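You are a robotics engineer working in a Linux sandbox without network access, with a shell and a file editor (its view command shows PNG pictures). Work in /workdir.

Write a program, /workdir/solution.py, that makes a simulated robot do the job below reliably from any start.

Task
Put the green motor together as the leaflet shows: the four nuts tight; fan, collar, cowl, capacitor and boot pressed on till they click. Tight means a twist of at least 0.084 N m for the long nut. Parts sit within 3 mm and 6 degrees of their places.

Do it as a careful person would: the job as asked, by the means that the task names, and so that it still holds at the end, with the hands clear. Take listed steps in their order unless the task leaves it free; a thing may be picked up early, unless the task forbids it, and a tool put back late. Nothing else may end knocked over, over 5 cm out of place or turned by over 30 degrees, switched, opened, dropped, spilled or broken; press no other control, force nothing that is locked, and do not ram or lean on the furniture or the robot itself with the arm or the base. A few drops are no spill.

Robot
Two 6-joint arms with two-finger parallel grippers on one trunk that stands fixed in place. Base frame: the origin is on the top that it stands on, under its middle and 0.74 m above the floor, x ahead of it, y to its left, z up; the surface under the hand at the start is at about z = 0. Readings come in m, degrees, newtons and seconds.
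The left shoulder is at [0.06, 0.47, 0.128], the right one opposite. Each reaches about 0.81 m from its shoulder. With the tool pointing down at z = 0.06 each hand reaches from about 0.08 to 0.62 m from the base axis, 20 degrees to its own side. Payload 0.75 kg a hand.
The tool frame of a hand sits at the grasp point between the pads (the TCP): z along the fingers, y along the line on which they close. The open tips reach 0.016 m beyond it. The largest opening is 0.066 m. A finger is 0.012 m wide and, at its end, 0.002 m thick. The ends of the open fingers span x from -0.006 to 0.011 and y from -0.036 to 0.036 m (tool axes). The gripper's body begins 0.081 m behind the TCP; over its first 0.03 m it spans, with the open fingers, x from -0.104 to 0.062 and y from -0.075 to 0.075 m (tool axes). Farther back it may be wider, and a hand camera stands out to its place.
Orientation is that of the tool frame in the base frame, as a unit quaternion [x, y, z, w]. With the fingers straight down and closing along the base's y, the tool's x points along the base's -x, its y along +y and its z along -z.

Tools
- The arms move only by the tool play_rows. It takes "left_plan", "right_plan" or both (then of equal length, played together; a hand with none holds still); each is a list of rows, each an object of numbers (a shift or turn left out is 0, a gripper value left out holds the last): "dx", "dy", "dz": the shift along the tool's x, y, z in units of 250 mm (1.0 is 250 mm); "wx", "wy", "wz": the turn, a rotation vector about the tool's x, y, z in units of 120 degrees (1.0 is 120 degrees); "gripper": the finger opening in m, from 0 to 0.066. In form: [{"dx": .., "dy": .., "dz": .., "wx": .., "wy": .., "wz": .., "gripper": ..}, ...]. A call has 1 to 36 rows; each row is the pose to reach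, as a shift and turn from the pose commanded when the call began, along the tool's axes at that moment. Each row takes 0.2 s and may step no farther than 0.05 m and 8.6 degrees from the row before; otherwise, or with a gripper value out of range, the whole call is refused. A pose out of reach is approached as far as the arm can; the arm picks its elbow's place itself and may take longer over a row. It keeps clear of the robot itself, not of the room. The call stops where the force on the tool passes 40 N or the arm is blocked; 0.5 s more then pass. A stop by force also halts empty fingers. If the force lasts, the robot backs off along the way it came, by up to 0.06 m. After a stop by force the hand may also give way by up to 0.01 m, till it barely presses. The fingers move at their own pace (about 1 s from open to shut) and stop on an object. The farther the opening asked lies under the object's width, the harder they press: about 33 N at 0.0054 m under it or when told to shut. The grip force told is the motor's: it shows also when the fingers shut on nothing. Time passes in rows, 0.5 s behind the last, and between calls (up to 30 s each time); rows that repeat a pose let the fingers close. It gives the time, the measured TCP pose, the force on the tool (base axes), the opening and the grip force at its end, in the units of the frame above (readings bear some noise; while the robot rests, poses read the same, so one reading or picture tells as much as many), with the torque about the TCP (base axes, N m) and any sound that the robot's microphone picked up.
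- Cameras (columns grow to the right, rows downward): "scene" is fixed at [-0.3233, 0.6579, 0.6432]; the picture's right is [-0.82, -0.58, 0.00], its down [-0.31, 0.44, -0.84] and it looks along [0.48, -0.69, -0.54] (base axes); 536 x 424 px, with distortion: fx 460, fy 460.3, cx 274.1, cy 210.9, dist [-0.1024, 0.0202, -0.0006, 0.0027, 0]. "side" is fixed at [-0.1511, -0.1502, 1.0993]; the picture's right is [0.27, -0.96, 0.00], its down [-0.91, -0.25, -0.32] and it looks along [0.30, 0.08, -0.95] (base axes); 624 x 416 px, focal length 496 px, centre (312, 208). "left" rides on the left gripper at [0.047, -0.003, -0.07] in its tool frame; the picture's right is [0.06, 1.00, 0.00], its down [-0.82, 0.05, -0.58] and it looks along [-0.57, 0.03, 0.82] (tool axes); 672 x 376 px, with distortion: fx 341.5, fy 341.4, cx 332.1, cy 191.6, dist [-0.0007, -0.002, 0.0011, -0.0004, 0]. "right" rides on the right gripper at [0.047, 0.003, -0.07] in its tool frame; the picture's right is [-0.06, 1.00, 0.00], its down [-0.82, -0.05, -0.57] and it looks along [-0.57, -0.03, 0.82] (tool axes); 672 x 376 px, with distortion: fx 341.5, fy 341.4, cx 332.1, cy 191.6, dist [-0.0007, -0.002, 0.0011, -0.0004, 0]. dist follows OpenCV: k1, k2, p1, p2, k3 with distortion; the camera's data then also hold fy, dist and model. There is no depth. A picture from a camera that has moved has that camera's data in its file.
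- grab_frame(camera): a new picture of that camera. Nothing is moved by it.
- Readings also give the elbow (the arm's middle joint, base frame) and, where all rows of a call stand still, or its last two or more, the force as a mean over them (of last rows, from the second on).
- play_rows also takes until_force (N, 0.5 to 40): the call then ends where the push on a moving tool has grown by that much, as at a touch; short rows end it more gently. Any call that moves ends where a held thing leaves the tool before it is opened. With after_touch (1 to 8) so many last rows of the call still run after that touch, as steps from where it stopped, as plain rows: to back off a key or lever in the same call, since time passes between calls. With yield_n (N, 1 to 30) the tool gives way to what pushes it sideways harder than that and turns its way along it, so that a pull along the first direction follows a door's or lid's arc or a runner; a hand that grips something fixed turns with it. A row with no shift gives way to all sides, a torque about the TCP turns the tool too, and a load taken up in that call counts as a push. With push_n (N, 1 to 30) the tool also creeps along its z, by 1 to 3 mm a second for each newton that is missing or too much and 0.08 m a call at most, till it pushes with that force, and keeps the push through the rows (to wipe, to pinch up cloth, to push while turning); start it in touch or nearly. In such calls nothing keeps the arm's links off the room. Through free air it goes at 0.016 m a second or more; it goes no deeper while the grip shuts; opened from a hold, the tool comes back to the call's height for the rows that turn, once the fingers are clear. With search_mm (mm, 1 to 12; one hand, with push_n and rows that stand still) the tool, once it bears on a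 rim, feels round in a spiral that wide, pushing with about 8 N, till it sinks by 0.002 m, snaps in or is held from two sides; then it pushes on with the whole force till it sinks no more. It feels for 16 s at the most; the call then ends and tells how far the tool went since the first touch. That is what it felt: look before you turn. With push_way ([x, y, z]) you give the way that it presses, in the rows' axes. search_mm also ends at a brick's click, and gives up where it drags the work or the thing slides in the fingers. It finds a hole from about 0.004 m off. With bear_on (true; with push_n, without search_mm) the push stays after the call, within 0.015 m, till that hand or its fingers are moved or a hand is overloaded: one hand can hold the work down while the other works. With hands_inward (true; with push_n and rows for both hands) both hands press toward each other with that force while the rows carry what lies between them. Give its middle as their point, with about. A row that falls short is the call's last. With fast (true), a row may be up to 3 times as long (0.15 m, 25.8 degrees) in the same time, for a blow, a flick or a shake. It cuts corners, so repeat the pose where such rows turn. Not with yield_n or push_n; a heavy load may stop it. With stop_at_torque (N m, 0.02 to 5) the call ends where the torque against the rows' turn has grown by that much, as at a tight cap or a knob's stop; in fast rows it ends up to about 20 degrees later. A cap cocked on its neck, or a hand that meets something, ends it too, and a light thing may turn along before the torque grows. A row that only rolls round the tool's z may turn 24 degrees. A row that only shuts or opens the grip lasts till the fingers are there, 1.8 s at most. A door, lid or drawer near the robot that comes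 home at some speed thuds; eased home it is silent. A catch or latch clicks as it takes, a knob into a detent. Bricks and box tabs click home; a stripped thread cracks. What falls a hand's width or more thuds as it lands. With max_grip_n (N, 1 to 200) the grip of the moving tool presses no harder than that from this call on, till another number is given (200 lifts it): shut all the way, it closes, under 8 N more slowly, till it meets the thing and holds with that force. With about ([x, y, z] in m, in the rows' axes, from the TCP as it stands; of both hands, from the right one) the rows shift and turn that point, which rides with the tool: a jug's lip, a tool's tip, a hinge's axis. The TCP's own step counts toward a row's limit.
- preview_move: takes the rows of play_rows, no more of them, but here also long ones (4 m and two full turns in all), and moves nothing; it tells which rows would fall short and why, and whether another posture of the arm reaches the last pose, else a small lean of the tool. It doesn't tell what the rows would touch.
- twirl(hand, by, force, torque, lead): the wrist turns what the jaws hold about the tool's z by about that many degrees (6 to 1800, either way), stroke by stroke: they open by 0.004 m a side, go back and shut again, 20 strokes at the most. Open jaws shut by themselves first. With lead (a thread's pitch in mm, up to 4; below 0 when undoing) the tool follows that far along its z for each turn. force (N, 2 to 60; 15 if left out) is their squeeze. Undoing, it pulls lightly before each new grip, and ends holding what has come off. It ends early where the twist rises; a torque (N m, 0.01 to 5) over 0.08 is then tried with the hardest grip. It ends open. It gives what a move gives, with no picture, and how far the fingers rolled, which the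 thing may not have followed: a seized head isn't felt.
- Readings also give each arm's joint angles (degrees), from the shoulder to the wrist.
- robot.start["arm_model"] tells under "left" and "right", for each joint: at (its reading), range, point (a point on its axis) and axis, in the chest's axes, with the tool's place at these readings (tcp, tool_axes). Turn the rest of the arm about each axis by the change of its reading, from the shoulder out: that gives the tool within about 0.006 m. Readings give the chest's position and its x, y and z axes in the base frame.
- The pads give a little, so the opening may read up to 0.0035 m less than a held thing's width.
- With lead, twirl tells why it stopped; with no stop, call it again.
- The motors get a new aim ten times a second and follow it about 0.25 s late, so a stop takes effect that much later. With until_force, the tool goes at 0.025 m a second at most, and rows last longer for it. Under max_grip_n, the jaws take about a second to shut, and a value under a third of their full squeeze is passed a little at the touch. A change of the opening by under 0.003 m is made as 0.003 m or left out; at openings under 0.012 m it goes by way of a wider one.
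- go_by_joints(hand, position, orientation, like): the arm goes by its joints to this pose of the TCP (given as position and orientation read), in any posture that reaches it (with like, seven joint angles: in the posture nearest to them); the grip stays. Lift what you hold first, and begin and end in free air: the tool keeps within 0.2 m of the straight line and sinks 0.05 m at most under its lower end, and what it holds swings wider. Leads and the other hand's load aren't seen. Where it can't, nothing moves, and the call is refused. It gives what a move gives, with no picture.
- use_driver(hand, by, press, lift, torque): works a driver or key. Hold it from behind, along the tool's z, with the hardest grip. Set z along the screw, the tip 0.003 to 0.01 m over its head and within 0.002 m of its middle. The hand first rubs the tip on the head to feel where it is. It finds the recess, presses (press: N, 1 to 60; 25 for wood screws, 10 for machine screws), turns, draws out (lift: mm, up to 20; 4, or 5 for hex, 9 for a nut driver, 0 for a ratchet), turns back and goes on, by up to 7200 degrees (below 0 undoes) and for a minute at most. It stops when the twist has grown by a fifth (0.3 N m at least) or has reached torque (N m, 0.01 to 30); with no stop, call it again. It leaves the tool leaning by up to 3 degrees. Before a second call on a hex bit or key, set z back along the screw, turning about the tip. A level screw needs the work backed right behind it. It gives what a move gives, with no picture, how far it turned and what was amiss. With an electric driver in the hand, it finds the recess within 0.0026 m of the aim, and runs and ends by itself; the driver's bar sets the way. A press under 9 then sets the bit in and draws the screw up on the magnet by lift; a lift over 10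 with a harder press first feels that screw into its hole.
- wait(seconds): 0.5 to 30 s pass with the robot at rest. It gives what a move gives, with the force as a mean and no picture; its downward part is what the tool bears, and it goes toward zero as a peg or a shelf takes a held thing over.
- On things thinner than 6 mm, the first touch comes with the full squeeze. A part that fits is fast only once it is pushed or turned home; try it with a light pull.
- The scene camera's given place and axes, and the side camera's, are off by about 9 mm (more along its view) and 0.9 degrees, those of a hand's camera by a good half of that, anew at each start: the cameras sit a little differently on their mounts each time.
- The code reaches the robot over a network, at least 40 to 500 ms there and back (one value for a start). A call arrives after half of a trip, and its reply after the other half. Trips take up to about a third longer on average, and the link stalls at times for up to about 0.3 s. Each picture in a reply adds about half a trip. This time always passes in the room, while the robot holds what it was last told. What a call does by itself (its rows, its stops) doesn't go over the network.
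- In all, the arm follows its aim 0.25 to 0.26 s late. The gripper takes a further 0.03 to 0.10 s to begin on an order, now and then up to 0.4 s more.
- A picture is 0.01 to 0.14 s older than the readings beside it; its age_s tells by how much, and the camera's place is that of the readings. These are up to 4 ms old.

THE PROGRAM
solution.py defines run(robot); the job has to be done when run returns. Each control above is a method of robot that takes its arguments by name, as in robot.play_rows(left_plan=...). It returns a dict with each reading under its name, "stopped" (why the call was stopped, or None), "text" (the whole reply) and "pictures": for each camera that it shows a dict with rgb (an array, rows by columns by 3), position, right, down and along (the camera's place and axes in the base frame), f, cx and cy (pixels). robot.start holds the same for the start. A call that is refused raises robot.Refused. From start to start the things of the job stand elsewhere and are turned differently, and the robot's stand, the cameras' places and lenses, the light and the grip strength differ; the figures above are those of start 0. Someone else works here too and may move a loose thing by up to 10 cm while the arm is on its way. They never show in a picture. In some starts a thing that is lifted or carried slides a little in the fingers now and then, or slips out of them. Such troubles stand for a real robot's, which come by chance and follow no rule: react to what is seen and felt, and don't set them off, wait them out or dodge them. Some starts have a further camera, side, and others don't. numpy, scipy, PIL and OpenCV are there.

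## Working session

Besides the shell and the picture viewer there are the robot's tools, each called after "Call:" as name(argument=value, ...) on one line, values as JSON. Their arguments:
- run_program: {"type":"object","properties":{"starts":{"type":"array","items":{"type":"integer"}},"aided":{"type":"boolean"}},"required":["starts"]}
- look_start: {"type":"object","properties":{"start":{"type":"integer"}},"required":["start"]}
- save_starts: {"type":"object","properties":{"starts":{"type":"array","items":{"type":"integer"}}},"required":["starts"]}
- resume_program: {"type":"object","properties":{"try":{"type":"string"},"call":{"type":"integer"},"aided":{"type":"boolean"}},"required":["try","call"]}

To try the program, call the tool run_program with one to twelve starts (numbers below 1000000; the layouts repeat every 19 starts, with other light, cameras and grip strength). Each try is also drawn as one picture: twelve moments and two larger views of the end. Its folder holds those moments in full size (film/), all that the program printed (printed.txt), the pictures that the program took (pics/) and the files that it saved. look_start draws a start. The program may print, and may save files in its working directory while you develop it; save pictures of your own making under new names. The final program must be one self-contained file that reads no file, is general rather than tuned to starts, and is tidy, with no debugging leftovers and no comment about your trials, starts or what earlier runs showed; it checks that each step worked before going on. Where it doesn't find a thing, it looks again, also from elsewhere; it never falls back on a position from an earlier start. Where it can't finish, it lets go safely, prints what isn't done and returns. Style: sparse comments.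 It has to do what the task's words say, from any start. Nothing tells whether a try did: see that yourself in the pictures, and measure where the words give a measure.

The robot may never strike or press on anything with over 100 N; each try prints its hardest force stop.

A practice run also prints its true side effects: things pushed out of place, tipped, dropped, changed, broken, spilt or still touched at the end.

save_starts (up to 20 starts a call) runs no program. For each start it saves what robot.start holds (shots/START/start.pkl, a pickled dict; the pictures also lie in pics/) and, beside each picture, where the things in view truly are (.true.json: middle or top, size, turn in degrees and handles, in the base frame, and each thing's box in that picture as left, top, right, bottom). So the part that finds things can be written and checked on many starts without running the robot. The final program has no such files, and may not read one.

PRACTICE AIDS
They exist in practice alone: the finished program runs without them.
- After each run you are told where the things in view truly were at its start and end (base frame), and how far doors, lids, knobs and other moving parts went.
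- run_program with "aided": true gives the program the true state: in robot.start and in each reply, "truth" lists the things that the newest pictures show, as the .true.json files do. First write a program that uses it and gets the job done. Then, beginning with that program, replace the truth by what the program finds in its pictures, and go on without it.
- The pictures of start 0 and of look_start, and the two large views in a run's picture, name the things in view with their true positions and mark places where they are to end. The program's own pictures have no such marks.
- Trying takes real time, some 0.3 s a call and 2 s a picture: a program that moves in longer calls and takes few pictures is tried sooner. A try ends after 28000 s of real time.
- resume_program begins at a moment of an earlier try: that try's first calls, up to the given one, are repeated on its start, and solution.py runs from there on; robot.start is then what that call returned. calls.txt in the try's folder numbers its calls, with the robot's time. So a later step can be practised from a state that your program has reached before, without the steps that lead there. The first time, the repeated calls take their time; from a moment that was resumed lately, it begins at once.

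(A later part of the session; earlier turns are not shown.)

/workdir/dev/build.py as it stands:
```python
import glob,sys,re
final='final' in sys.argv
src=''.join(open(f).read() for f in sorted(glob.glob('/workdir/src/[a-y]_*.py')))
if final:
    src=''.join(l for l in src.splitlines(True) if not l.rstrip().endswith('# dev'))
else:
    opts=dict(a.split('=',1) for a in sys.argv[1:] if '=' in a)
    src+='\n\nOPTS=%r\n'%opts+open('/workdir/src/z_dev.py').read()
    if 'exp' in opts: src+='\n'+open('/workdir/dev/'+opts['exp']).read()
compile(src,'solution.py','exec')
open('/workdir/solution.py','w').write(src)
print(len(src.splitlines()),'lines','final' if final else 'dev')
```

```bash
cd /workdir && cat src/h_hand.py
```

```text
# ---------------------------------------------------------------- taking and putting down

TILTS = (0, 10, 20, -10, 30, -20, 40, -28)
HOVER = 45.0
SEAL_HELD = 19.35


def backed(tool, by):
    return shifted(tool, -by * tool[:3, 2])


def openings(kind):
    """Openings with which to come down on a thing: a roomy one and one for tight corners."""
    return min(kind.width + 16, OPEN), kind.width + 7


def grasp_at(kind, yaw, tilt):
    """The tool's pose in the frame of a thing that it grasps."""
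    axes = pointing(yaw, tilt)
    tips = kind.tips + 5.2 * abs(np.sin(np.radians(tilt))) * (kind.height < 20 and kind is kind.base)
    return pose((kind.hold, 0, tips) - axes @ (kind.pad, 0, TIP), axes)


def effort(arm, tools):
    """How awkward it is to pass through these poses; infinite if it cannot be done."""
    joints = []
    for tool in tools:
        joints.append(arm.reach(tool))
        if joints[-1] is None or abs(joints[-1][5] - joints[0][5]) > 180:
            return np.inf
    failed = sum(norm(tools[0] - other) < 25 and norm(step_between(tools[0], other)) < 25 for other in arm.failures)
    return 4 * failed + max(abs(q[5]) / 110 + abs(q[3]) / 40 + max(0, 50 - q[2]) / 12 + max(0, q[2] - 140) / 12 for q in joints)


def easiest(arm, options, room, width, bound=np.inf, extra=lambda key: 0):
    """The effort and the key of the best among runs of poses, allowing for the room round them."""
    queue = sorted((effort(arm, tools) + extra(key), False, key) for key, tools in options.items())
    while queue and queue[0][0] < bound:
        cost, checked, key = heapq.heappop(queue)
        if not checked:
            gap = 14.0
            for tool in options[key]:
                gap = room.clearance(tool, width, most=gap) if gap > 2 else gap
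            if gap > 2:
                heapq.heappush(queue, (cost + (14 - gap) / 3, True, key))
        elif arm.clears_body(options[key][0]):
            return cost, key
    return np.inf, None


class Hands(Bench):
    """Picks parts up and sets them down."""

    def grasp(self, arm, kind, place, tilt, room, bound=np.inf, yaws=None):
        """The effort and the tool's pose of the best grasp with this tilt."""
        skew = lambda yaw: abs(wrap(yaw - 30, 60)) / 7 * (kind is NUT)
        yaws = yaws or range(0, 360, 10 if kind is kind.base else 180)
        tools = {yaw: place @ grasp_at(kind, yaw, tilt) for yaw in yaws if skew(yaw) < 3}
        options = {yaw: (tool, backed(tool, HOVER), shifted(tool, 35 * UP)) for yaw, tool in tools.items()}
        for extra, width in zip((0, 4), openings(kind)):
            cost, yaw = easiest(arm, options, room, width, bound - extra, skew)
            if yaw is not None:
                break
        return cost + extra, tools.get(yaw)

    def upending(self, kind, place, room, bound=np.inf):
        """The effort, arm and grasp that best take a lying thing from its top end, with the hand tilted far."""
        best = (bound, None, None)
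        for arm, tilt, end in itertools.product(self.arms, (44, 38, -35, -29), range(0, 360, kind.period)):
            extra = (44 - abs(tilt)) / 6
            cost, tool = self.grasp(arm, kind, place, tilt, room, best[0] - extra, [end + 180 * (tilt > 0)])
            if tool is not None:
                best = cost + extra, arm, tool
        return best

    def delivery(self, arm, kind, grip, stations, room, bound=np.inf):
        """The effort and the part's turn with which it best passes through these poses."""
        yaws = range(0, 360, kind.period if kind is SHIELD or kind is not kind.base else 10)
        options = {yaw: [place @ pose(axes=rz(yaw)) @ inverse(grip) for place in stations] for yaw in yaws}
        return easiest(arm, options, room, kind.width + 9, bound)

    def choose(self, thing, stations, tilts):
        """The effort, arm and grasp that best take a thing to its stations."""
        room, best = Room(self.world, [thing]), (np.inf, None, None)
        for tilt, arm in itertools.product(tilts, self.arms):
            cost = abs(tilt - 5) / 12
            taking, tool = self.grasp(arm, thing.kind, thing.pose, tilt, room, best[0] - cost)
            if tool is not None:
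                cost += taking
                cost += self.delivery(arm, thing.kind, inverse(tool) @ thing.pose, stations, room, best[0] - cost)[0]
                if cost < best[0]:
                    best = cost, arm, tool
        return best

    def free_spots(self, thing):
        """Upright poses on the bench with room round them, the roomiest first."""
        points = Room(self.world, [thing]).points[:, :2]
        spots = np.mgrid[-15:331:15.0, -360:361:15.0].reshape(2, -1).T
        gaps = np.minimum(cKDTree(points).query(spots)[0] - thing.kind.radius, 60)
        return [(gap, pose((*spot, 0))) for gap, spot in sorted(zip(gaps, spots.tolist()), reverse=True) if gap > 18]

    def approach(self, arm, thing, tool, width):
        """Takes the hand down to a pose at a thing, correcting by sight; gives that pose as it now stands."""
        kind, hold = thing.kind, inverse(thing.pose) @ tool
        planned = thing.pose[:3, 3].copy()

        def goal():
            level = upright(thing.pose, thing.pose[2, 3])
            keyed = kind is NUT or kind is not kind.base
            return level @ hold if keyed else pose(level[:3, 3] + tool[:3, 3] - planned, tool[:3, :3])

        arm.failures.append(tool)
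        self.travel(arm, backed(tool, HOVER), width and max(width, min(kind.width + 16, OPEN) * (thing.state == "loose")))
        for gap in (14 + kind.height - kind.tips if kind.height < 30 else 20, 0):
            view = self.look(arm)
            unseen = thing not in view.fits and thing.state == "loose" and (gap or width)
            if unseen or thing.kind is not kind or norm(thing.pose[:3, 3] - planned) > 12:
                thing.missed = bool(unseen)
                raise Trouble("the %s was not where it had been" % kind.name)
            if Room(self.world, [thing]).clearance(goal(), width) < 0:
                raise Trouble("something is in the way of the %s" % kind.name)
            if not gap and arm.width > width + 3:
                arm.open_to(width)
                arm.glide(backed(goal(), 4 + kind.height - kind.tips if kind.height < 30 else 12), 5.0)
                arm.settle(backed(goal(), norm((goal() - arm.tool)[:3, 3])), (PAD, 0, TIP), (0.8, 1.5, 1.5, 3))
            arm.glide(backed(goal(), gap), 5.0)
        return goal

    def clasp(self, arm, thing, tool):
        """Closes the fingers on a thing with the grasp that was planned for it."""
        kind, (wide, narrow) = thing.kind, openings(thing.kind)
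        width = wide if Room(self.world, [thing]).clearance(tool, wide) > 2 else narrow
        goal = self.approach(arm, thing, tool, width)
        within = (1.0 if kind.base is NUT else 1.4, 0.9 if kind.height < 20 else 2.0, 1.5, 3.0)
        arm.settle(goal(), (PAD, 0, TIP), within)
        self.look(arm, discover=False)
        arm.settle(goal(), (PAD, 0, TIP), 1.2 * np.array(within))
        grip = inverse(arm.tool) @ thing.pose
        if kind.base is SEAL:
            arm.pinch(SEAL_HELD)
        else:
            arm.open_to(0, kind.squeeze)
        note("closed", kind.name, arm.width, arm.reply[arm.side + "_finger_force"], grip[:3, 3])  # dev
        if not kind.base.width - 4.5 < arm.width < kind.width + 2.5:
            arm.open_to(width)
            thing.missed = thing.state == "loose"
            raise Trouble("the fingers missed the %s" % kind.name)
        grip[1, 3] -= carry(grip, (kind.hold, 0, kind.tips))[1]
        if kind.base is NUT and arm.width < NUT.width + 0.3:
            grip = grip @ kind.turned
            grip = grip @ pose(axes=rz(wrap(heading(grip[1]), 60))) @ inverse(kind.turned)
        arm.held, arm.seen, arm.slipped, thing.state = thing, inverse(arm.mount) @ grip, False, "held"
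        arm.failures.pop()

    def take(self, arm, thing, tool, lift=35 * UP):
        self.clasp(arm, thing, tool)
        arm.load = thing.kind.mass
        arm.glide(shifted(arm.tool, lift), 6.0, free=False)
        self.inspect(arm)

    def stand_up(self, thing):
        """Gets a lying part upright again, after moving it to where there is room for that if need be.

        The rotor is lifted by its shaft till it hangs, and stays in the hand.
        """
        kind = thing.kind
        _, arm, tool = self.upending(kind, thing.pose, Room(self.world, [thing]))
        if arm is None:
            if not self.relay(thing, lambda spot, room, bound: self.upending(kind, spot, room, bound)[0]):
                self.drag(thing)
            return
        note("stand up", kind.name, arm.side, _, 180 - lean_of(tool), arm.chain.joints(tool))  # dev
        self.take(arm, thing, tool, thing.pose[:3, :3] @ (-60, 0, 160) if kind.base is ROTOR else 35 * UP)
        flipped = kind.period == 180 and arm.grip[2, 0] > 0
        thing.kind, arm.seen = kind.base, arm.seen @ pose(axes=rz(180 * flipped)) @ kind.turned
        if kind.base is not ROTOR:
            self.set_down(arm)

    def inspect(self, arm):
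        if not self.look(arm).gripped:
            raise Trouble("the %s is not in the fingers as it should be" % arm.held.kind.name)

    def let_go(self, arm):
        """Opens the fingers and books the part as standing on the bench under them."""
        thing, arm.held, arm.load = arm.held, None, 0.0
        place = upright(arm.tool @ arm.grip, ROTOR_IN_BLOCK * (thing.kind is ROTOR))
        self.world.put(thing, thing.kind, place, variances(2, 2, 0.1, 0.1, 0.1, 8))
        thing.missed = arm.slipped
        arm.open_to(thing.kind.width + 10)

    def rise(self, arm):
        """Takes a hand straight up out of wherever it has got to."""
        room, tool = Room(self.world), arm.tool
        height = next((h for h in range(25, 150, 10) if room.clearance(shifted(tool, h * UP), arm.width, arm.burden) > 5), 35)
        with suppress(Trouble):
            arm.glide(shifted(tool, height * UP), 5.0, free=False)
            arm.sync()

    def set_down(self, arm, spot=None):
        """Stands the held part on a spot that is given or near, as level as the hand allows; the rotor in its block."""
        thing, room = arm.held, Room(self.world)
        merit = lambda option: option[0] - norm((option[1] - arm.tool)[:2, 3]) / 8
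        spots = [spot] * (spot is not None) + [s for _, s in sorted(self.free_spots(thing), key=merit, reverse=True)[:120:4]]
        if thing.kind is ROTOR:
            spots = [shifted(self.world.of(BLOCK)[0].pose, ROTOR_IN_BLOCK * UP)]

        def grip():
            axis = np.cross(arm.grip[:3, 2], -UP)
            return pose(arm.grip[:3, 3], turn(unit(axis) * min(lean, 180 - lean_of(arm.grip))) @ arm.grip[:3, :3])

        def tool(height):
            place = spot @ pose(axes=rz(yaw)) @ inverse(grip())
            return shifted(place, (spot[2, 3] + height - carry(place @ arm.grip, thing.kind.cloud)[:, 2].min()) * UP)

        for lean, spot in itertools.product((0, 6, 12, 18, 25, 35, 90), spots):
            yaw = self.delivery(arm, thing.kind, grip(), [shifted(spot, h * UP) for h in (0, 30)], room)[1]
            if yaw is not None and room.route(arm, tool(30), arm.width):
                break
        else:
            raise Trouble("the %s cannot be set down" % thing.kind.name)
        note("set down", lean, spot[:2, 3], 180 - lean_of(tool(0)), arm.chain.joints(tool(0)))  # dev
        self.travel(arm, tool(30))
        self.look(arm)
        if thing.kind is ROTOR:
            arm.settle(tool(26), arm.grip[:3, 3], (0.7, 2, 1.5, 8))
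        arm.glide(tool(4), 6.0)
        arm.glide(tool(-1), 2.0, free=False)
        self.let_go(arm)
        arm.glide(shifted(backed(arm.tool, 25), 15 * UP))
        self.look(arm)

    def relay(self, thing, onward):
        """Moves a thing to a spot from which it can go on with least effort; tells whether there was a way."""
        kind, room, best = thing.kind, Room(self.world, [thing]), (np.inf,)
        ways = sorted(((*self.grasp(arm, kind, thing.pose, tilt, room), arm) for arm in self.arms for tilt in TILTS),
                      key=lambda way: way[0])
        ways = [way for way in ways[:3] if way[0] < np.inf]
        spots = [spot for spot in self.free_spots(thing) if abs(spot[1][1, 3]) < 200 and ways]
        yaws = [0] if kind is kind.base else range(0, kind.period, 60)
        for (gap, spot), yaw in itertools.product(spots[:40:3] + spots[40::7], yaws):
            spot = spot @ pose(axes=rz(yaw))
            bound = best[0] - ways[0][0] - (60 - gap) / 20
            further = onward(spot, room, bound)
            for cost, tool, arm in ways * bool(further < bound):
                cost += further + (60 - gap) / 20
                cost += self.delivery(arm, kind, inverse(tool) @ thing.pose, [spot, shifted(spot, 30 * UP)], room, best[0] - cost)[0]
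                if cost < best[0]:
                    best = cost, arm, tool, spot
        if best[0] < np.inf:
            note("relay", best[0], best[1].side, 180 - lean_of(best[2]), best[3][:2, 3])  # dev
            self.take(best[1], thing, best[2])
            self.set_down(best[1], best[3])
        return best[0] < np.inf

    def drag(self, thing):
        """Draws a flat thing out of a corner with the shut fingers on top of it."""
        kind, room, best = thing.kind, Room(self.world, [thing]), (np.inf,)
        heights = room.points[:, 2] - thing.pose[2, 3]
        low, high = (cKDTree(room.points[(heights > 0.8) & (heights < level), :2]) for level in (kind.height + 3, 200))
        moves = []
        for way, length in itertools.product(range(0, 360, 15), (25, 40, 55)):
            track = thing.pose[:2, 3] + around(np.linspace(0, length, 8), [way] * 8)[:, :2]
            gaps = low.query(track)[0] - kind.radius
            if gaps.min() > min(gaps[0], 3) - 0.7 and gaps[-1] > 6:
                moves.append((high.query(track[-1])[0] - length / 10, way, length))
        for _, way, length in sorted(moves, reverse=True)[:8]:
            move = around(length, way)
            onward = min(self.grasp(arm, kind, shifted(thing.pose, move), tilt, room, 9)[0] for arm in self.arms for tilt in TILTS)
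            tools = {}
            for yaw, tilt in itertools.product(range(0, 360, 10), (20, -20, 30, -28)):
                axes = pointing(yaw, tilt)
                corner = axes @ (PAD + 4 * np.sign(tilt), 0, TIP)
                tools[yaw, tilt] = pose(thing.pose[:3, 3] + (kind.height + 3) * UP - corner, axes)
            options = {key: (tool, backed(tool, HOVER), shifted(tool, move - 6 * UP)) for key, tool in tools.items()}
            for arm in self.arms:
                cost, key = easiest(arm, options, room, 0)
                if cost + min(onward, 20) < best[0]:
                    best = cost + min(onward, 20), arm, tools[key], move
        if best[0] == np.inf or kind.height > 25:
            raise Trouble("the %s is out of reach" % kind.name)
        cost, arm, tool, move = best
        note("drag", cost, arm.side, 180 - lean_of(tool), move)  # dev
        tool = self.approach(arm, thing, tool, 0)()
        arm.settle(tool, (PAD, 0, TIP), (1.5, 1.5, 3, 5))
        arm.plunge((PAD, 0, TIP), 8)
        arm.glide(shifted(tool, move - 8 * UP), 3.0, start=shifted(tool, -8 * UP), free=False)
        place = shifted(thing.pose, move)
        self.world.put(thing, kind, upright(place, self.world.ground(place[:3, 3])))
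        self.rise(arm)
        arm.open_to(OPEN / 2)
        self.look(arm)
```

```bash
cd /workdir && cat src/i_job.py src/z_dev.py
```

```text
# ---------------------------------------------------------------- the job

STROKE = 119.0
ATTEMPTS = 7


class Step:
    """One part's way in, by the heights of its foot.

    At each gate it has to pass a rim; a part that clicks comes to rest lead above its home till it is pressed.
    """

    def __init__(self, kind, guide, home, gates, lead=0.0, covers=(), angle=0):
        self.kind, self.guide, self.home, self.gates = kind, guide, home, gates
        self.rest, self.covers, self.angle = home + lead, covers, angle
        self.thing, self.tight, self.done = None, False, False


def steps():
    return [Step(ROTOR, "housing", ROTOR_HOME, (66.0,)),
            Step(SLINGER, "shaft", 105.5, (SHAFT_TOP,)),
            Step(BEARING, "shaft", 113.5, (SHAFT_TOP,)),
            Step(SHIELD, "shaft", RIM_TOP, (SHAFT_TOP - 18.2, STUD_TOP), covers=(SLINGER, BEARING)),
            *(Step(NUT, "stud", 114.8, (STUD_TOP,), angle=angle) for angle in (45, 225, 135, 315)),
            Step(SEAL, "shaft", 129.5, (SHAFT_TOP,)),
            Step(SPACER, "shaft", 137.5, (SHAFT_TOP,)),
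            Step(FAN, "shaft", 146.6, (SHAFT_TOP,), 1.5),
            Step(COLLAR, "shaft", 168.5, (SHAFT_TOP,), 1.5),
            Step(COWL, "housing", 114.6, (152.0, 119.3), 2.2, covers=(ROTOR, SEAL, SPACER, FAN, COLLAR)),
            Step(CAPACITOR, "cup", CUP_FLOOR, (CUP_TOP,), 5.5),
            Step(BOOT, "capacitor", CUP_FLOOR + 44.8, (CUP_FLOOR + 56,), 1.5)]


class Job(Hands):
    def __init__(self, robot):
        super().__init__(robot)
        self.steps = steps()
        self.troubles = (Trouble, robot.Refused, ValueError)

    def base(self, step):
        """The thing that guides a step's part."""
        guides = {"shaft": self.world.of(ROTOR), "cup": [self.cup], "capacitor": self.world.of(CAPACITOR)}
        return guides.get(step.guide, [self.housing])[0]

    def station_of(self, step, level):
        """The part's pose when its foot is at this level on its way in."""
        base = self.housing if step.kind is SHIELD and level < STUD_TOP + 10 else self.base(step)
        foot = {ROTOR: ROTOR_HOME, CAPACITOR: CUP_FLOOR}.get(base.kind, 0.0)
        offset = around(STUD_RADIUS if step.guide == "stud" else 0, step.angle, level - foot)
        return pose(carry(base.pose, offset), self.housing.pose[:3, :3])

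    def above(self, step):
        return {ROTOR: STUD_TOP + 10, SHIELD: SHAFT_TOP + 10, COWL: SHAFT_TOP + 10}.get(step.kind, step.gates[0] + 16)

    def stations(self, step):
        stations = [self.station_of(step, level) for level in (step.home + 4, step.gates[0], self.above(step))]
        return stations + [stations[0] @ pose(axes=rz(-STROKE * k / 4)) for k in range(1, 5) if step.kind is NUT]

    def fetch(self, step):
        """Gets the step's part into a hand that can put it in."""
        kind, tilts = step.kind, (0,) if step.kind is NUT else TILTS

        def onward(spot, room, bound):
            return min((cost + self.grasp(arm, kind, spot, tilt, room, bound - cost)[0] for cost, tilt, arm in ways), default=np.inf)

        for _ in range(6):
            for arm in self.arms:
                if arm.held:
                    return arm
            if all(t.missed for t in self.world.of(kind, "loose")):
                self.seek([kind])
            things = sorted((t for t in self.world.of(kind, "loose") if not t.missed), key=lambda t: abs(t.pose[1, 3]))
            if not things:
                raise Trouble("the %s was not found" % kind.name)
            if things[0].kind is not kind:
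                self.stand_up(things[0])
                continue
            things = [t for t in things if t.kind is kind]
            cost, arm, tool, thing = min(((*self.choose(t, self.stations(step), tilts), t) for t in things), key=lambda plan: plan[0])
            if cost < np.inf:
                note("plan", kind.name, arm.side, cost, thing.pose[:3, 3], "tilt", 180 - lean_of(tool), arm.chain.joints(tool))  # dev
                self.take(arm, thing, tool)
                return arm
            room = Room(self.world)
            ways = sorted(((self.delivery(arm, kind, inverse(grasp_at(kind, 30, tilt)), self.stations(step), room)[0], tilt, arm)
                           for arm in self.arms for tilt in tilts[:3]), key=lambda way: way[0])[:3]
            ways = [way for way in ways if way[0] < np.inf]
            if not any(self.relay(thing, onward) for thing in things):
                self.drag(things[0])
        raise Trouble("the %s is out of reach" % kind.name)

    def vantage(self, arm, step, tool):
        """A pose with a free straight way to this one, from which the held part does not hide where it is to go."""
        room, level = Room(self.world), min(step.gates[0] + 30 * (step.kind is ROTOR), SHAFT_TOP)
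        level = SHAFT_TOP if step.kind in (SHIELD, COWL) else level
        mouth = carry(self.station_of(step, level), around({"stud": 3, "cup": 17, "capacitor": 15}.get(step.guide, 5), range(0, 360, 30)))
        ahead, best = unit(-tool[:3, 0] * [1, 1, 0]), (-1, tool)
        for offsets in (range(0, 22, 7), range(-10, -81, -10)):
            for by in offsets:
                moved = shifted(tool, by * ahead)
                if arm.reach(moved) is None or room.clearance(moved, arm.width, arm.burden) < 5:
                    break
                seen = carry(inverse(moved @ arm.mount), mouth)
                shown = (~screened([(fingers(round(arm.width)), inverse(arm.mount)), (arm.held.kind.solids, arm.seen)], seen)
                         & (np.abs(seen[:, 1] / seen[:, 2]) < 0.5)).mean() - abs(by) / 250
                if shown > best[0]:
                    best = shown, moved
        return best[1]

    def line_up(self, arm, step):
        """Brings the held part over its place; gives the turn with which it is to go in."""
        kind = step.kind
        for _ in range(3):
            grip = arm.grip
            cost, yaw = self.delivery(arm, kind, grip, self.stations(step), Room(self.world))
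            if yaw is None:
                raise Trouble("the %s cannot be brought to its place" % kind.name)
            tool = self.station_of(step, self.above(step)) @ pose(axes=rz(yaw)) @ inverse(grip)
            note("deliver", cost, yaw, arm.chain.joints(tool))  # dev
            self.travel(arm, self.vantage(arm, step, tool))
            self.inspect(arm)
            if norm(step_between(grip, arm.grip)) < 5:
                break
        return yaw

    def insert(self, arm, step):
        """Threads the held part on and takes it down to where it rests."""
        kind, yaw = step.kind, self.line_up(arm, step)
        tool = lambda level: self.station_of(step, level) @ pose(axes=rz(yaw)) @ inverse(arm.grip)
        foot = lambda: self.level(arm.tool @ arm.grip)
        arm.glide(tool(self.above(step)))
        self.left.clicks = self.right.clicks = 0
        for gate in step.gates:
            first, through = gate == step.gates[0], max(gate - 2.4, step.rest + 0.8)
            within = (0.5 if first and kind is not ROTOR else 0.9, 1.6, 1.2, 0.4 if kind is SHIELD else 5.0)
            for _ in range(4):
                arm.glide(tool(gate + 9), 6.0, free=first)
                self.look(arm, discover=False)
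                arm.glide(tool(gate + 4.5), 2.5, free=first)
                contact = carry(arm.grip, {ROTOR: 33, SHIELD: 18.2 * first}.get(kind, 0) * UP)
                arm.settle(tool(gate), contact, within, 4.0)
                self.look(arm, discover=False)
                arm.settle(tool(gate), contact, 1.1 * np.array(within), 4.0)
                note_truth(kind)  # dev
                checkpoint(self, "gate " + kind.name)  # dev
                arm.plunge(contact, foot() - gate + 6)
                note("gate", gate, "foot", foot(), "off", carry(arm.tool, contact) - carry(tool(foot()), contact), arm.force)  # dev
                for radius in (0.5, 0.75, 1.0):
                    if foot() > through:
                        arm.wiggle(radius)
                        note("wiggled", foot(), carry(arm.tool, contact) - carry(tool(foot()), contact), arm.force)  # dev
                self.look(arm, discover=False)
                note_truth(kind)  # dev
                if foot() < through + 0.3:
                    break
            else:
                raise Trouble("the %s does not go in" % kind.name)
        step.thing = arm.held
        if kind is NUT:
            self.screw(arm, step)
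        else:
            if foot() > step.rest + 8:
                arm.glide(tool(step.rest + 5), 5.0, free=False)
                note("near", foot(), arm.force)  # dev
            arm.plunge(arm.grip[:3, 3], foot() - step.rest + 3.5)
            note("seat", foot(), arm.force)  # dev
        self.release(arm, step)
        self.rise(arm)

    def level(self, place):
        return carry(inverse(self.housing.pose), place[:3, 3])[2]

    def fast(self, step):
        """Whether a part has been drawn tight or has clicked, if it is one that has to."""
        return step.tight if step.kind is NUT else step.rest == step.home or self.left.clicks + self.right.clicks > 0

    def book(self, step, level, yaw):
        """Notes that the step's part sits on its guide."""
        thing, place = step.thing, self.station_of(step, level)
        thing.pose, thing.state, thing.missed = place @ pose(axes=rz(yaw - heading(place[:, 0]))), "placed", False
        self.world.filter.reset(thing, variances(0.4, 0.4, 1.0, 0.5, 0.5, 2.0), self.base(step))

    def release(self, arm, step):
        place = arm.tool @ arm.grip
        self.let_go(arm)
        level = step.home if self.fast(step) else self.level(place) if step.kind is NUT else step.rest
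        self.book(step, level, heading(place[:, 0]))

    def check(self, step):
        """Looks for the part along its way in; gives the height of its foot."""
        thing, kind, world = step.thing, step.kind, self.world
        arm = min(self.arms, key=lambda arm: norm(arm.tool[:3, 3] - thing.middle))
        here = [self.look(arm)] if norm(arm.tool[:3, 3] - thing.middle) < 110 + kind.height else []
        for view in itertools.chain(here, self.watch(carry(thing.pose, min(kind.height, 90) * UP))):
            fit, booked = view.fits.get(thing), (self.level(thing.pose), heading(thing.pose[:, 0]))
            if not (fit and fit.score > 0.7 and fit.paint > 0.4):
                trials = []
                for level, yaw in itertools.product(np.arange(step.home, step.gates[0] + 3, 4), range(0, 1 + 45 * (kind is NUT), 15)):
                    self.book(step, level, booked[1] + yaw)
                    cocked = level > step.gates[0] - 8
                    trial = world.match(view, thing, variances(cocked, cocked, 2, [1 + 10 * cocked] * 2, 5))
                    trials.append((trial.score * (trial.paint > 0.4) * (trial.count > 20), view.camera @ trial.place))
                score, place = max(trials, key=lambda trial: trial[0])
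                note("along", kind.name, score, self.level(place), fit and fit.score, booked[0])  # dev
                better = score > (fit.score + 0.08 if fit and fit.paint > 0.4 else 0.6)
                self.book(step, *((self.level(place) + lean_of(place) // 6, heading(place[:, 0])) if better else booked))
                if not (better or fit and fit.paint > 0.4):
                    continue
            note("checked", kind.name, fit and fit.score, fit and fit.paint, step_between(self.station_of(step, step.home), thing.pose))  # dev
            note_truth(kind)  # dev
            return self.level(thing.pose)
        thing.pose, thing.state, thing.missed, step.thing = upright(thing.pose), "loose", True, None
        raise Trouble("the %s is not on its place" % kind.name)

    def press(self, step):
        """Presses a part home with the fingertips, which straddle the shaft."""
        checkpoint(self, "press " + step.kind.name)  # dev
        thing, kind, tip = step.thing, step.kind, np.array([PAD, 0, TIP])
        fork, top = max(kind.width / 2 + 3.5, 12.2), carry(thing.pose, (kind.height + 5) * UP)
        tools = {yaw: pose(top - pointing(yaw, 0) @ tip, pointing(yaw, 0)) for yaw in range(0, 360, 10)}
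        options, room = {yaw: (tool, backed(tool, HOVER)) for yaw, tool in tools.items()}, Room(self.world, [thing])
        _, yaw, arm = min(((*easiest(arm, options, room, fork + 10), arm) for arm in self.arms),
                          key=lambda way: way[0] + norm(way[2].tool[:3, 3] - top) / 100)
        if yaw is None:
            raise Trouble("the %s cannot be pressed" % kind.name)
        goal = self.approach(arm, thing, tools[yaw], fork + 10)
        for slack in (1.0, 1.1):
            arm.settle(shifted(goal(), -5 * UP), tip, slack * np.array((0.5 + (kind.width > 25), 1.8, 1.5, 8)), 4.5)
            if slack == 1:
                self.look(arm, discover=False)
        arm.open_to(fork)
        arm.failures.pop()
        if self.level(thing.pose) > step.rest + 4:
            arm.glide(shifted(goal(), (step.rest - self.level(thing.pose)) * UP), 2.5, start=goal(), free=False)
        arm.plunge(tip, self.level(arm.tool) - TIP - kind.height - step.rest + 3)
        note("touch", self.level(arm.tool) - TIP - kind.height, arm.width, carry(arm.tool, tip) - carry(goal(), tip), arm.force)  # dev
        for force in (14, 20, 25, 29, 33, 36, 39, 46):
            clicked = self.fast(step)
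            done = arm.push(tip, force)
            note("push", force, self.level(arm.tool) - TIP - kind.height, carry(arm.tool, tip) - carry(goal(), tip), arm.force)  # dev
            if clicked or self.fast(step) and force > 30 or not done:
                break
        if done:
            arm.push(tip, 0)
        arm.glide(shifted(arm.tool, 6 * UP), 2.0, free=False)
        arm.open_to(fork + 20)
        self.book(step, step.home if self.fast(step) else step.rest, heading(thing.pose[:, 0]))
        self.rise(arm)

    def rescrew(self, step):
        """Takes a nut that is on its stud anew and screws it on."""
        thing, room = step.thing, Room(self.world, [step.thing])
        tools = {yaw: thing.pose @ grasp_at(NUT, yaw, 0) for yaw in range(30, 390, 60)}
        options = {yaw: [backed(tool, HOVER)] + [thing.pose @ pose(axes=rz(-STROKE * k / 4)) @ grasp_at(NUT, yaw, 0) for k in range(5)]
                   for yaw, tool in tools.items()}
        _, yaw, arm = min(((*easiest(arm, options, room, NUT.width + 9), arm) for arm in self.arms), key=lambda way: way[0])
        if yaw is None:
            raise Trouble("the nut cannot be taken on its stud")
        self.clasp(arm, thing, tools[yaw])
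        self.screw(arm, step)
        self.release(arm, step)
        self.rise(arm)

    def screw(self, arm, step):
        """Runs a nut down its stud stroke by stroke and draws it tight."""
        checkpoint(self, "screw")  # dev
        foot = lambda: self.level(arm.tool @ arm.grip)
        start, level = arm.command[5], foot()
        for stroke in range(26):
            free = arm.send(arm.rolls(STROKE), stop_at_torque=0.06)
            note("stroke", stroke, free, foot(), arm.width, arm.reply[arm.side + "_torque"][2], arm.force)  # dev
            if not free and self.tighten(arm):
                step.tight = True
                return
            level = max(level - STROKE / 360, step.home)
            back = [arm.command] + arm.rolls((start - arm.command[5]) * arm.chain.sign)
            rest = back[-1].copy()
            if stroke == 0 or not free:
                rest[:5] = (arm.q - arm.lag(arm.q, 0.5 * np.eye(6)[1]))[:5]
            rest[1] += 0.1 * np.clip(foot() - level, 0, 2)
            arm.send(back + [rest] * 2, [NUT.width + 7] * (len(back) + 1) + [NUT.width - 4])
            if arm.width < NUT.width - 3:
                raise Trouble("the nut has left the fingers")
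        raise Trouble("the nut does not get tight")

    def tighten(self, arm):
        """Turns on slowly; tells whether the nut has stood up to a firm twist."""
        arm.open_to(0)
        twists = [0.0]
        for _ in range(12):
            arm.send(arm.rolls(1.5 if twists[-1] > 0.12 else 4))
            twists.append(arm.reply[arm.side + "_torque"][2])
            note("tighten", twists[-1], arm.q[5], arm.width)  # dev
            if min(twists[-2:]) > 0.17:
                arm.send(arm.rolls(-1))
                return True
        return False

    def recover(self, step):
        """Gets the hands empty and clear after a trouble."""
        for arm in self.arms:
            thing = arm.held
            if thing and arm.slipped and norm((arm.tool @ arm.grip - self.station_of(step, step.home))[:2, 3]) < 12:
                step.thing = thing
            if thing and thing is step.thing:
                self.release(arm, step)
            elif thing and arm.slipped:
                self.let_go(arm)
            if thing or Room(self.world).clearance(arm.tool, arm.width) < 12 or arm.tool[2, 3] < 50:
                self.rise(arm)
                self.look(arm)
            if arm.held:
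                self.set_down(arm)

    def advance(self, step):
        """Takes a step on from wherever it stands, till it is seen to be done."""
        if not step.thing:
            self.insert(self.fetch(step), step)
        for tried in range(4):
            high = self.check(step) - step.home > (3.0 if tried or step.rest > step.home else 2.0)
            if self.fast(step) and not high:
                for kind in step.covers:
                    self.world.of(kind)[0].state = "covered"
                step.done = True
                return
            if step.kind is NUT:
                step.tight = False
                self.rescrew(step)
            else:
                self.press(step)
        raise Trouble("the %s does not go home" % step.kind.name)

    def work(self):
        if not self.cup:
            self.survey()
            note_world(self)  # dev
        for step in self.steps:
            step.done |= step.kind.name in OPTS.get("skip", "")  # dev
            for attempt in itertools.count(1):
                try:
                    if attempt > 1:
                        self.recover(step)
                    if not step.done:
                        checkpoint(self, step.kind.name)  # dev
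                        self.advance(step)
                    break
                except self.troubles as trouble:
                    note("TROUBLE", trouble, "" if isinstance(trouble, Trouble) else traceback.format_exc())  # dev
                    if "not found" in str(trouble) and DEV.get("lost") is step: raise  # dev
                    if "not found" in str(trouble): DEV["lost"] = step  # dev
                    if attempt == ATTEMPTS:
                        raise

    def finish(self):
        """Lets go of everything, takes the hands away and tells what is left."""
        left = [step for step in self.steps if not step.done]
        if left and self.cup:
            with suppress(*self.troubles):
                self.recover(left[0])
        for arm in self.arms:
            with suppress(*self.troubles):
                self.park(arm)
        print("Not done: " + ", ".join(step.kind.name for step in left) if left else "The motor is put together.")


def run(robot):
    job = Job(robot)
    try:
        job.work()
    except job.troubles as trouble:
        print("Stopped:", trouble)
    job.finish()
import os, pickle, time, traceback, io
np.set_printoptions(precision=2, suppress=True, linewidth=220)
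DEV = dict(log=None, calls=0, clock=0.0, pic=0, truth=None, dir='.', draw=True)
def note(*a):
    if DEV['log'] is None: DEV['log'] = open(DEV['dir'] + '/log.txt', 'w', buffering=1)
    print('[%d %.0fs]' % (DEV['calls'], DEV['clock']), *[round(float(x), 2) if isinstance(x, (float, np.floating)) else x for x in a], file=DEV['log'])
def note_fit(view, thing, fit):
    view.__dict__.setdefault('tried', []).append((thing, fit))
def note_view(bench, view):
    tried = view.__dict__.get('tried', [])
    note('view', view.number, view.arm.side, ' | '.join('%s %.2f/%.1f/%.1f%s' % (t.kind.name[-6:], f.score, f.share, f.paint, ' s%.0f' % f.surprise * int(f.surprise > 8) if t in view.fits and hasattr(f, 'surprise') else '' if t in view.fits else ' X%.0f' % getattr(f, 'surprise', 0)) for t, f in tried if f.count > 20 and (f.share > 0.25 or f.count > 50) and t.state != 'held'))
    if not DEV['draw']: return
    im = cv2.resize((255 * (view.rgb[:, :, ::-1] / 255.) ** 0.8).astype(np.uint8), None, fx=2, fy=2, interpolation=cv2.INTER_CUBIC)
    for f in {id(f): f for f in [f for _, f in tried] + list(view.fits.values())}.values():
        if f.count >= 10 and hasattr(f, 'hits') and len(f.hits) == len(f.points):
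            for p, h in zip(view.project(carry(f.place, f.points)), f.hits):
                cv2.circle(im, tuple(int(v) for v in ((p + 0.5) * 2 - 0.5) * 16), 14, (0, 255, 0) if h else (0, 0, 255), -1, cv2.LINE_AA, 4)
    os.makedirs(DEV['dir'] + '/o', exist_ok=True)
    cv2.imwrite(DEV['dir'] + '/o/%03d.jpg' % view.number, im[::-1, ::-1])
    view.tried = []
NAMES = {'rotor': 'cleaned rotor', 'bearing': 'bearing', 'fan': 'cooling fan', 'capacitor': 'motor capacitor'}
def note_truth(kind):
    for t in DEV['truth'] or []:
        if NAMES.get(kind.name, kind.name) in t['name'] and (kind is not NUT or t['centre'][2] > 0.05): note('  truth', t['name'], [round(1000 * c) for c in t['centre']], 'z', t['foot_top_z'], 'yaw', t['yaw'], 'tilt', t['tilt'], {k: v for k, v in t.items() if k not in ('name', 'centre', 'size', 'yaw', 'tilt', 'foot_top_z', 'box')} or '')
def note_world(bench):
    for t in bench.world.present():
        s = np.sqrt(np.abs(np.diag(bench.world.filter.spread)[t.span]))
        note('  thing', t.kind.name, t.state, 'MISSED' * int(t.missed), t.pose[:3, 3], 'yaw %.1f lean %.1f' % (heading(t.pose[:, 0]), lean_of(t.pose)), s[:3])
    for a in bench.arms: note('  arm', a.side, a.errors[:12], a.mount[:3, 3], a.bias[-1], a.bias[1])
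def _slim(self): return {k: v for k, v in self.__dict__.items() if k in ('rgb', 'size', 'focal', 'centre', 'lens')}
View.__getstate__ = _slim
class Saver(pickle.Pickler):
    def persistent_id(self, o):
        if isinstance(o, Kind): return o.name + '~' * (o is not o.base)
        if isinstance(o, Recorder): return '#robot'
        if isinstance(o, type) and globals().get(o.__name__) is o and o.__module__ == Kind.__module__: return '@' + o.__name__
        if isinstance(o, dict) and 'pictures' in o: return '#reply'
class Loader(pickle.Unpickler):
    def persistent_load(self, k):
        if k == '#robot': return DEV['robot']
        if k == '#reply': return {}
        if k[0] == '@': return globals()[k[1:]]
        v = next(v for v in globals().values() if isinstance(v, Kind) and v.name == k.rstrip('~'))
        return v.lying if k[-1] == '~' else v
def checkpoint(bench, name):
    note('=====', name, 'cpu %.0f real %.0f' % (time.process_time(), time.time() - DEV['t0']))
    with open(DEV['dir'] + '/state_%s_%d.pkl' % (name.replace(' ', ''), DEV['calls']), 'wb') as f: Saver(f).dump(bench)
    if OPTS.get('stop') == name.replace(' ', ''): raise KeyboardInterrupt
class Recorder:
    def __init__(self, robot):
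        self.r, self.Refused, self.start = robot, robot.Refused, robot.start
        self.n = 0; self.f = open(DEV['dir'] + '/rec000.pkl', 'wb'); pickle.dump(robot.start, self.f)
    def __getattr__(self, name):
        def call(**kw):
            DEV['calls'] += 1
            if self.f.tell() > 30e6: self.n += 1; self.f.close(); self.f = open(DEV['dir'] + '/rec%03d.pkl' % self.n, 'wb')
            try: d = getattr(self.r, name)(**kw)
            except self.Refused as e:
                note('REFUSED', name, e); pickle.dump((name, kw, e.args), self.f); raise
            pickle.dump((name, kw, d), self.f); self.f.flush()
            DEV['clock'] = d.get('clock', DEV['clock'])
            if name == 'grab_frame': DEV['truth'] = d.get('truth')
            if name == 'preview_move': return d
            odd = {k: v for k, v in d.items() if v and not k.startswith(('left_', 'right_', 'chest')) and 'allow a turn' not in k and not k.startswith(('stopped in','arm_model','stops so')) and k not in ('text', 'clock', 'truth', 'pictures', 'taken')}
            if odd: note('reply', name, odd)
            return d
        return call
_View_init = View.__init__
def _init(self, p): _View_init(self, p); self.number = DEV['calls']
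View.__init__ = _init
_run = run
def run(robot):
    DEV['t0'] = time.time()
    DEV['robot'] = robot = Recorder(robot)
    try:
        if 'state' in OPTS:
            DEV['calls'] = int(OPTS['state'].split('_')[-1][:-4])
            bench = Loader(open('/workdir/runs/' + OPTS['state'], 'rb')).load()
            globals().get('experiment', Job.work)(bench)
        elif 'exp' in OPTS: experiment(Job(robot))
        else: _run(robot)
    except KeyboardInterrupt: note('stopped by option')
    except Exception:
        note(traceback.format_exc()); print(traceback.format_exc()[-600:])
    note('END cpu %.0f real %.0f' % (time.process_time(), time.time() - DEV['t0']))
```

```bash
cd /workdir && export OMP_NUM_THREADS=1 OPENBLAS_NUM_THREADS=1 && python dev/build.py exp=x6.py limit=3600 && df -h /workdir | tail -1 && free -m | head -2
```

```text
2470 lines dev
/dev/vda        252G  3.6G   78G   5% /
               total        used        free      shared  buff/cache   available
Mem:            3984         360        3496          13         351        3623
```

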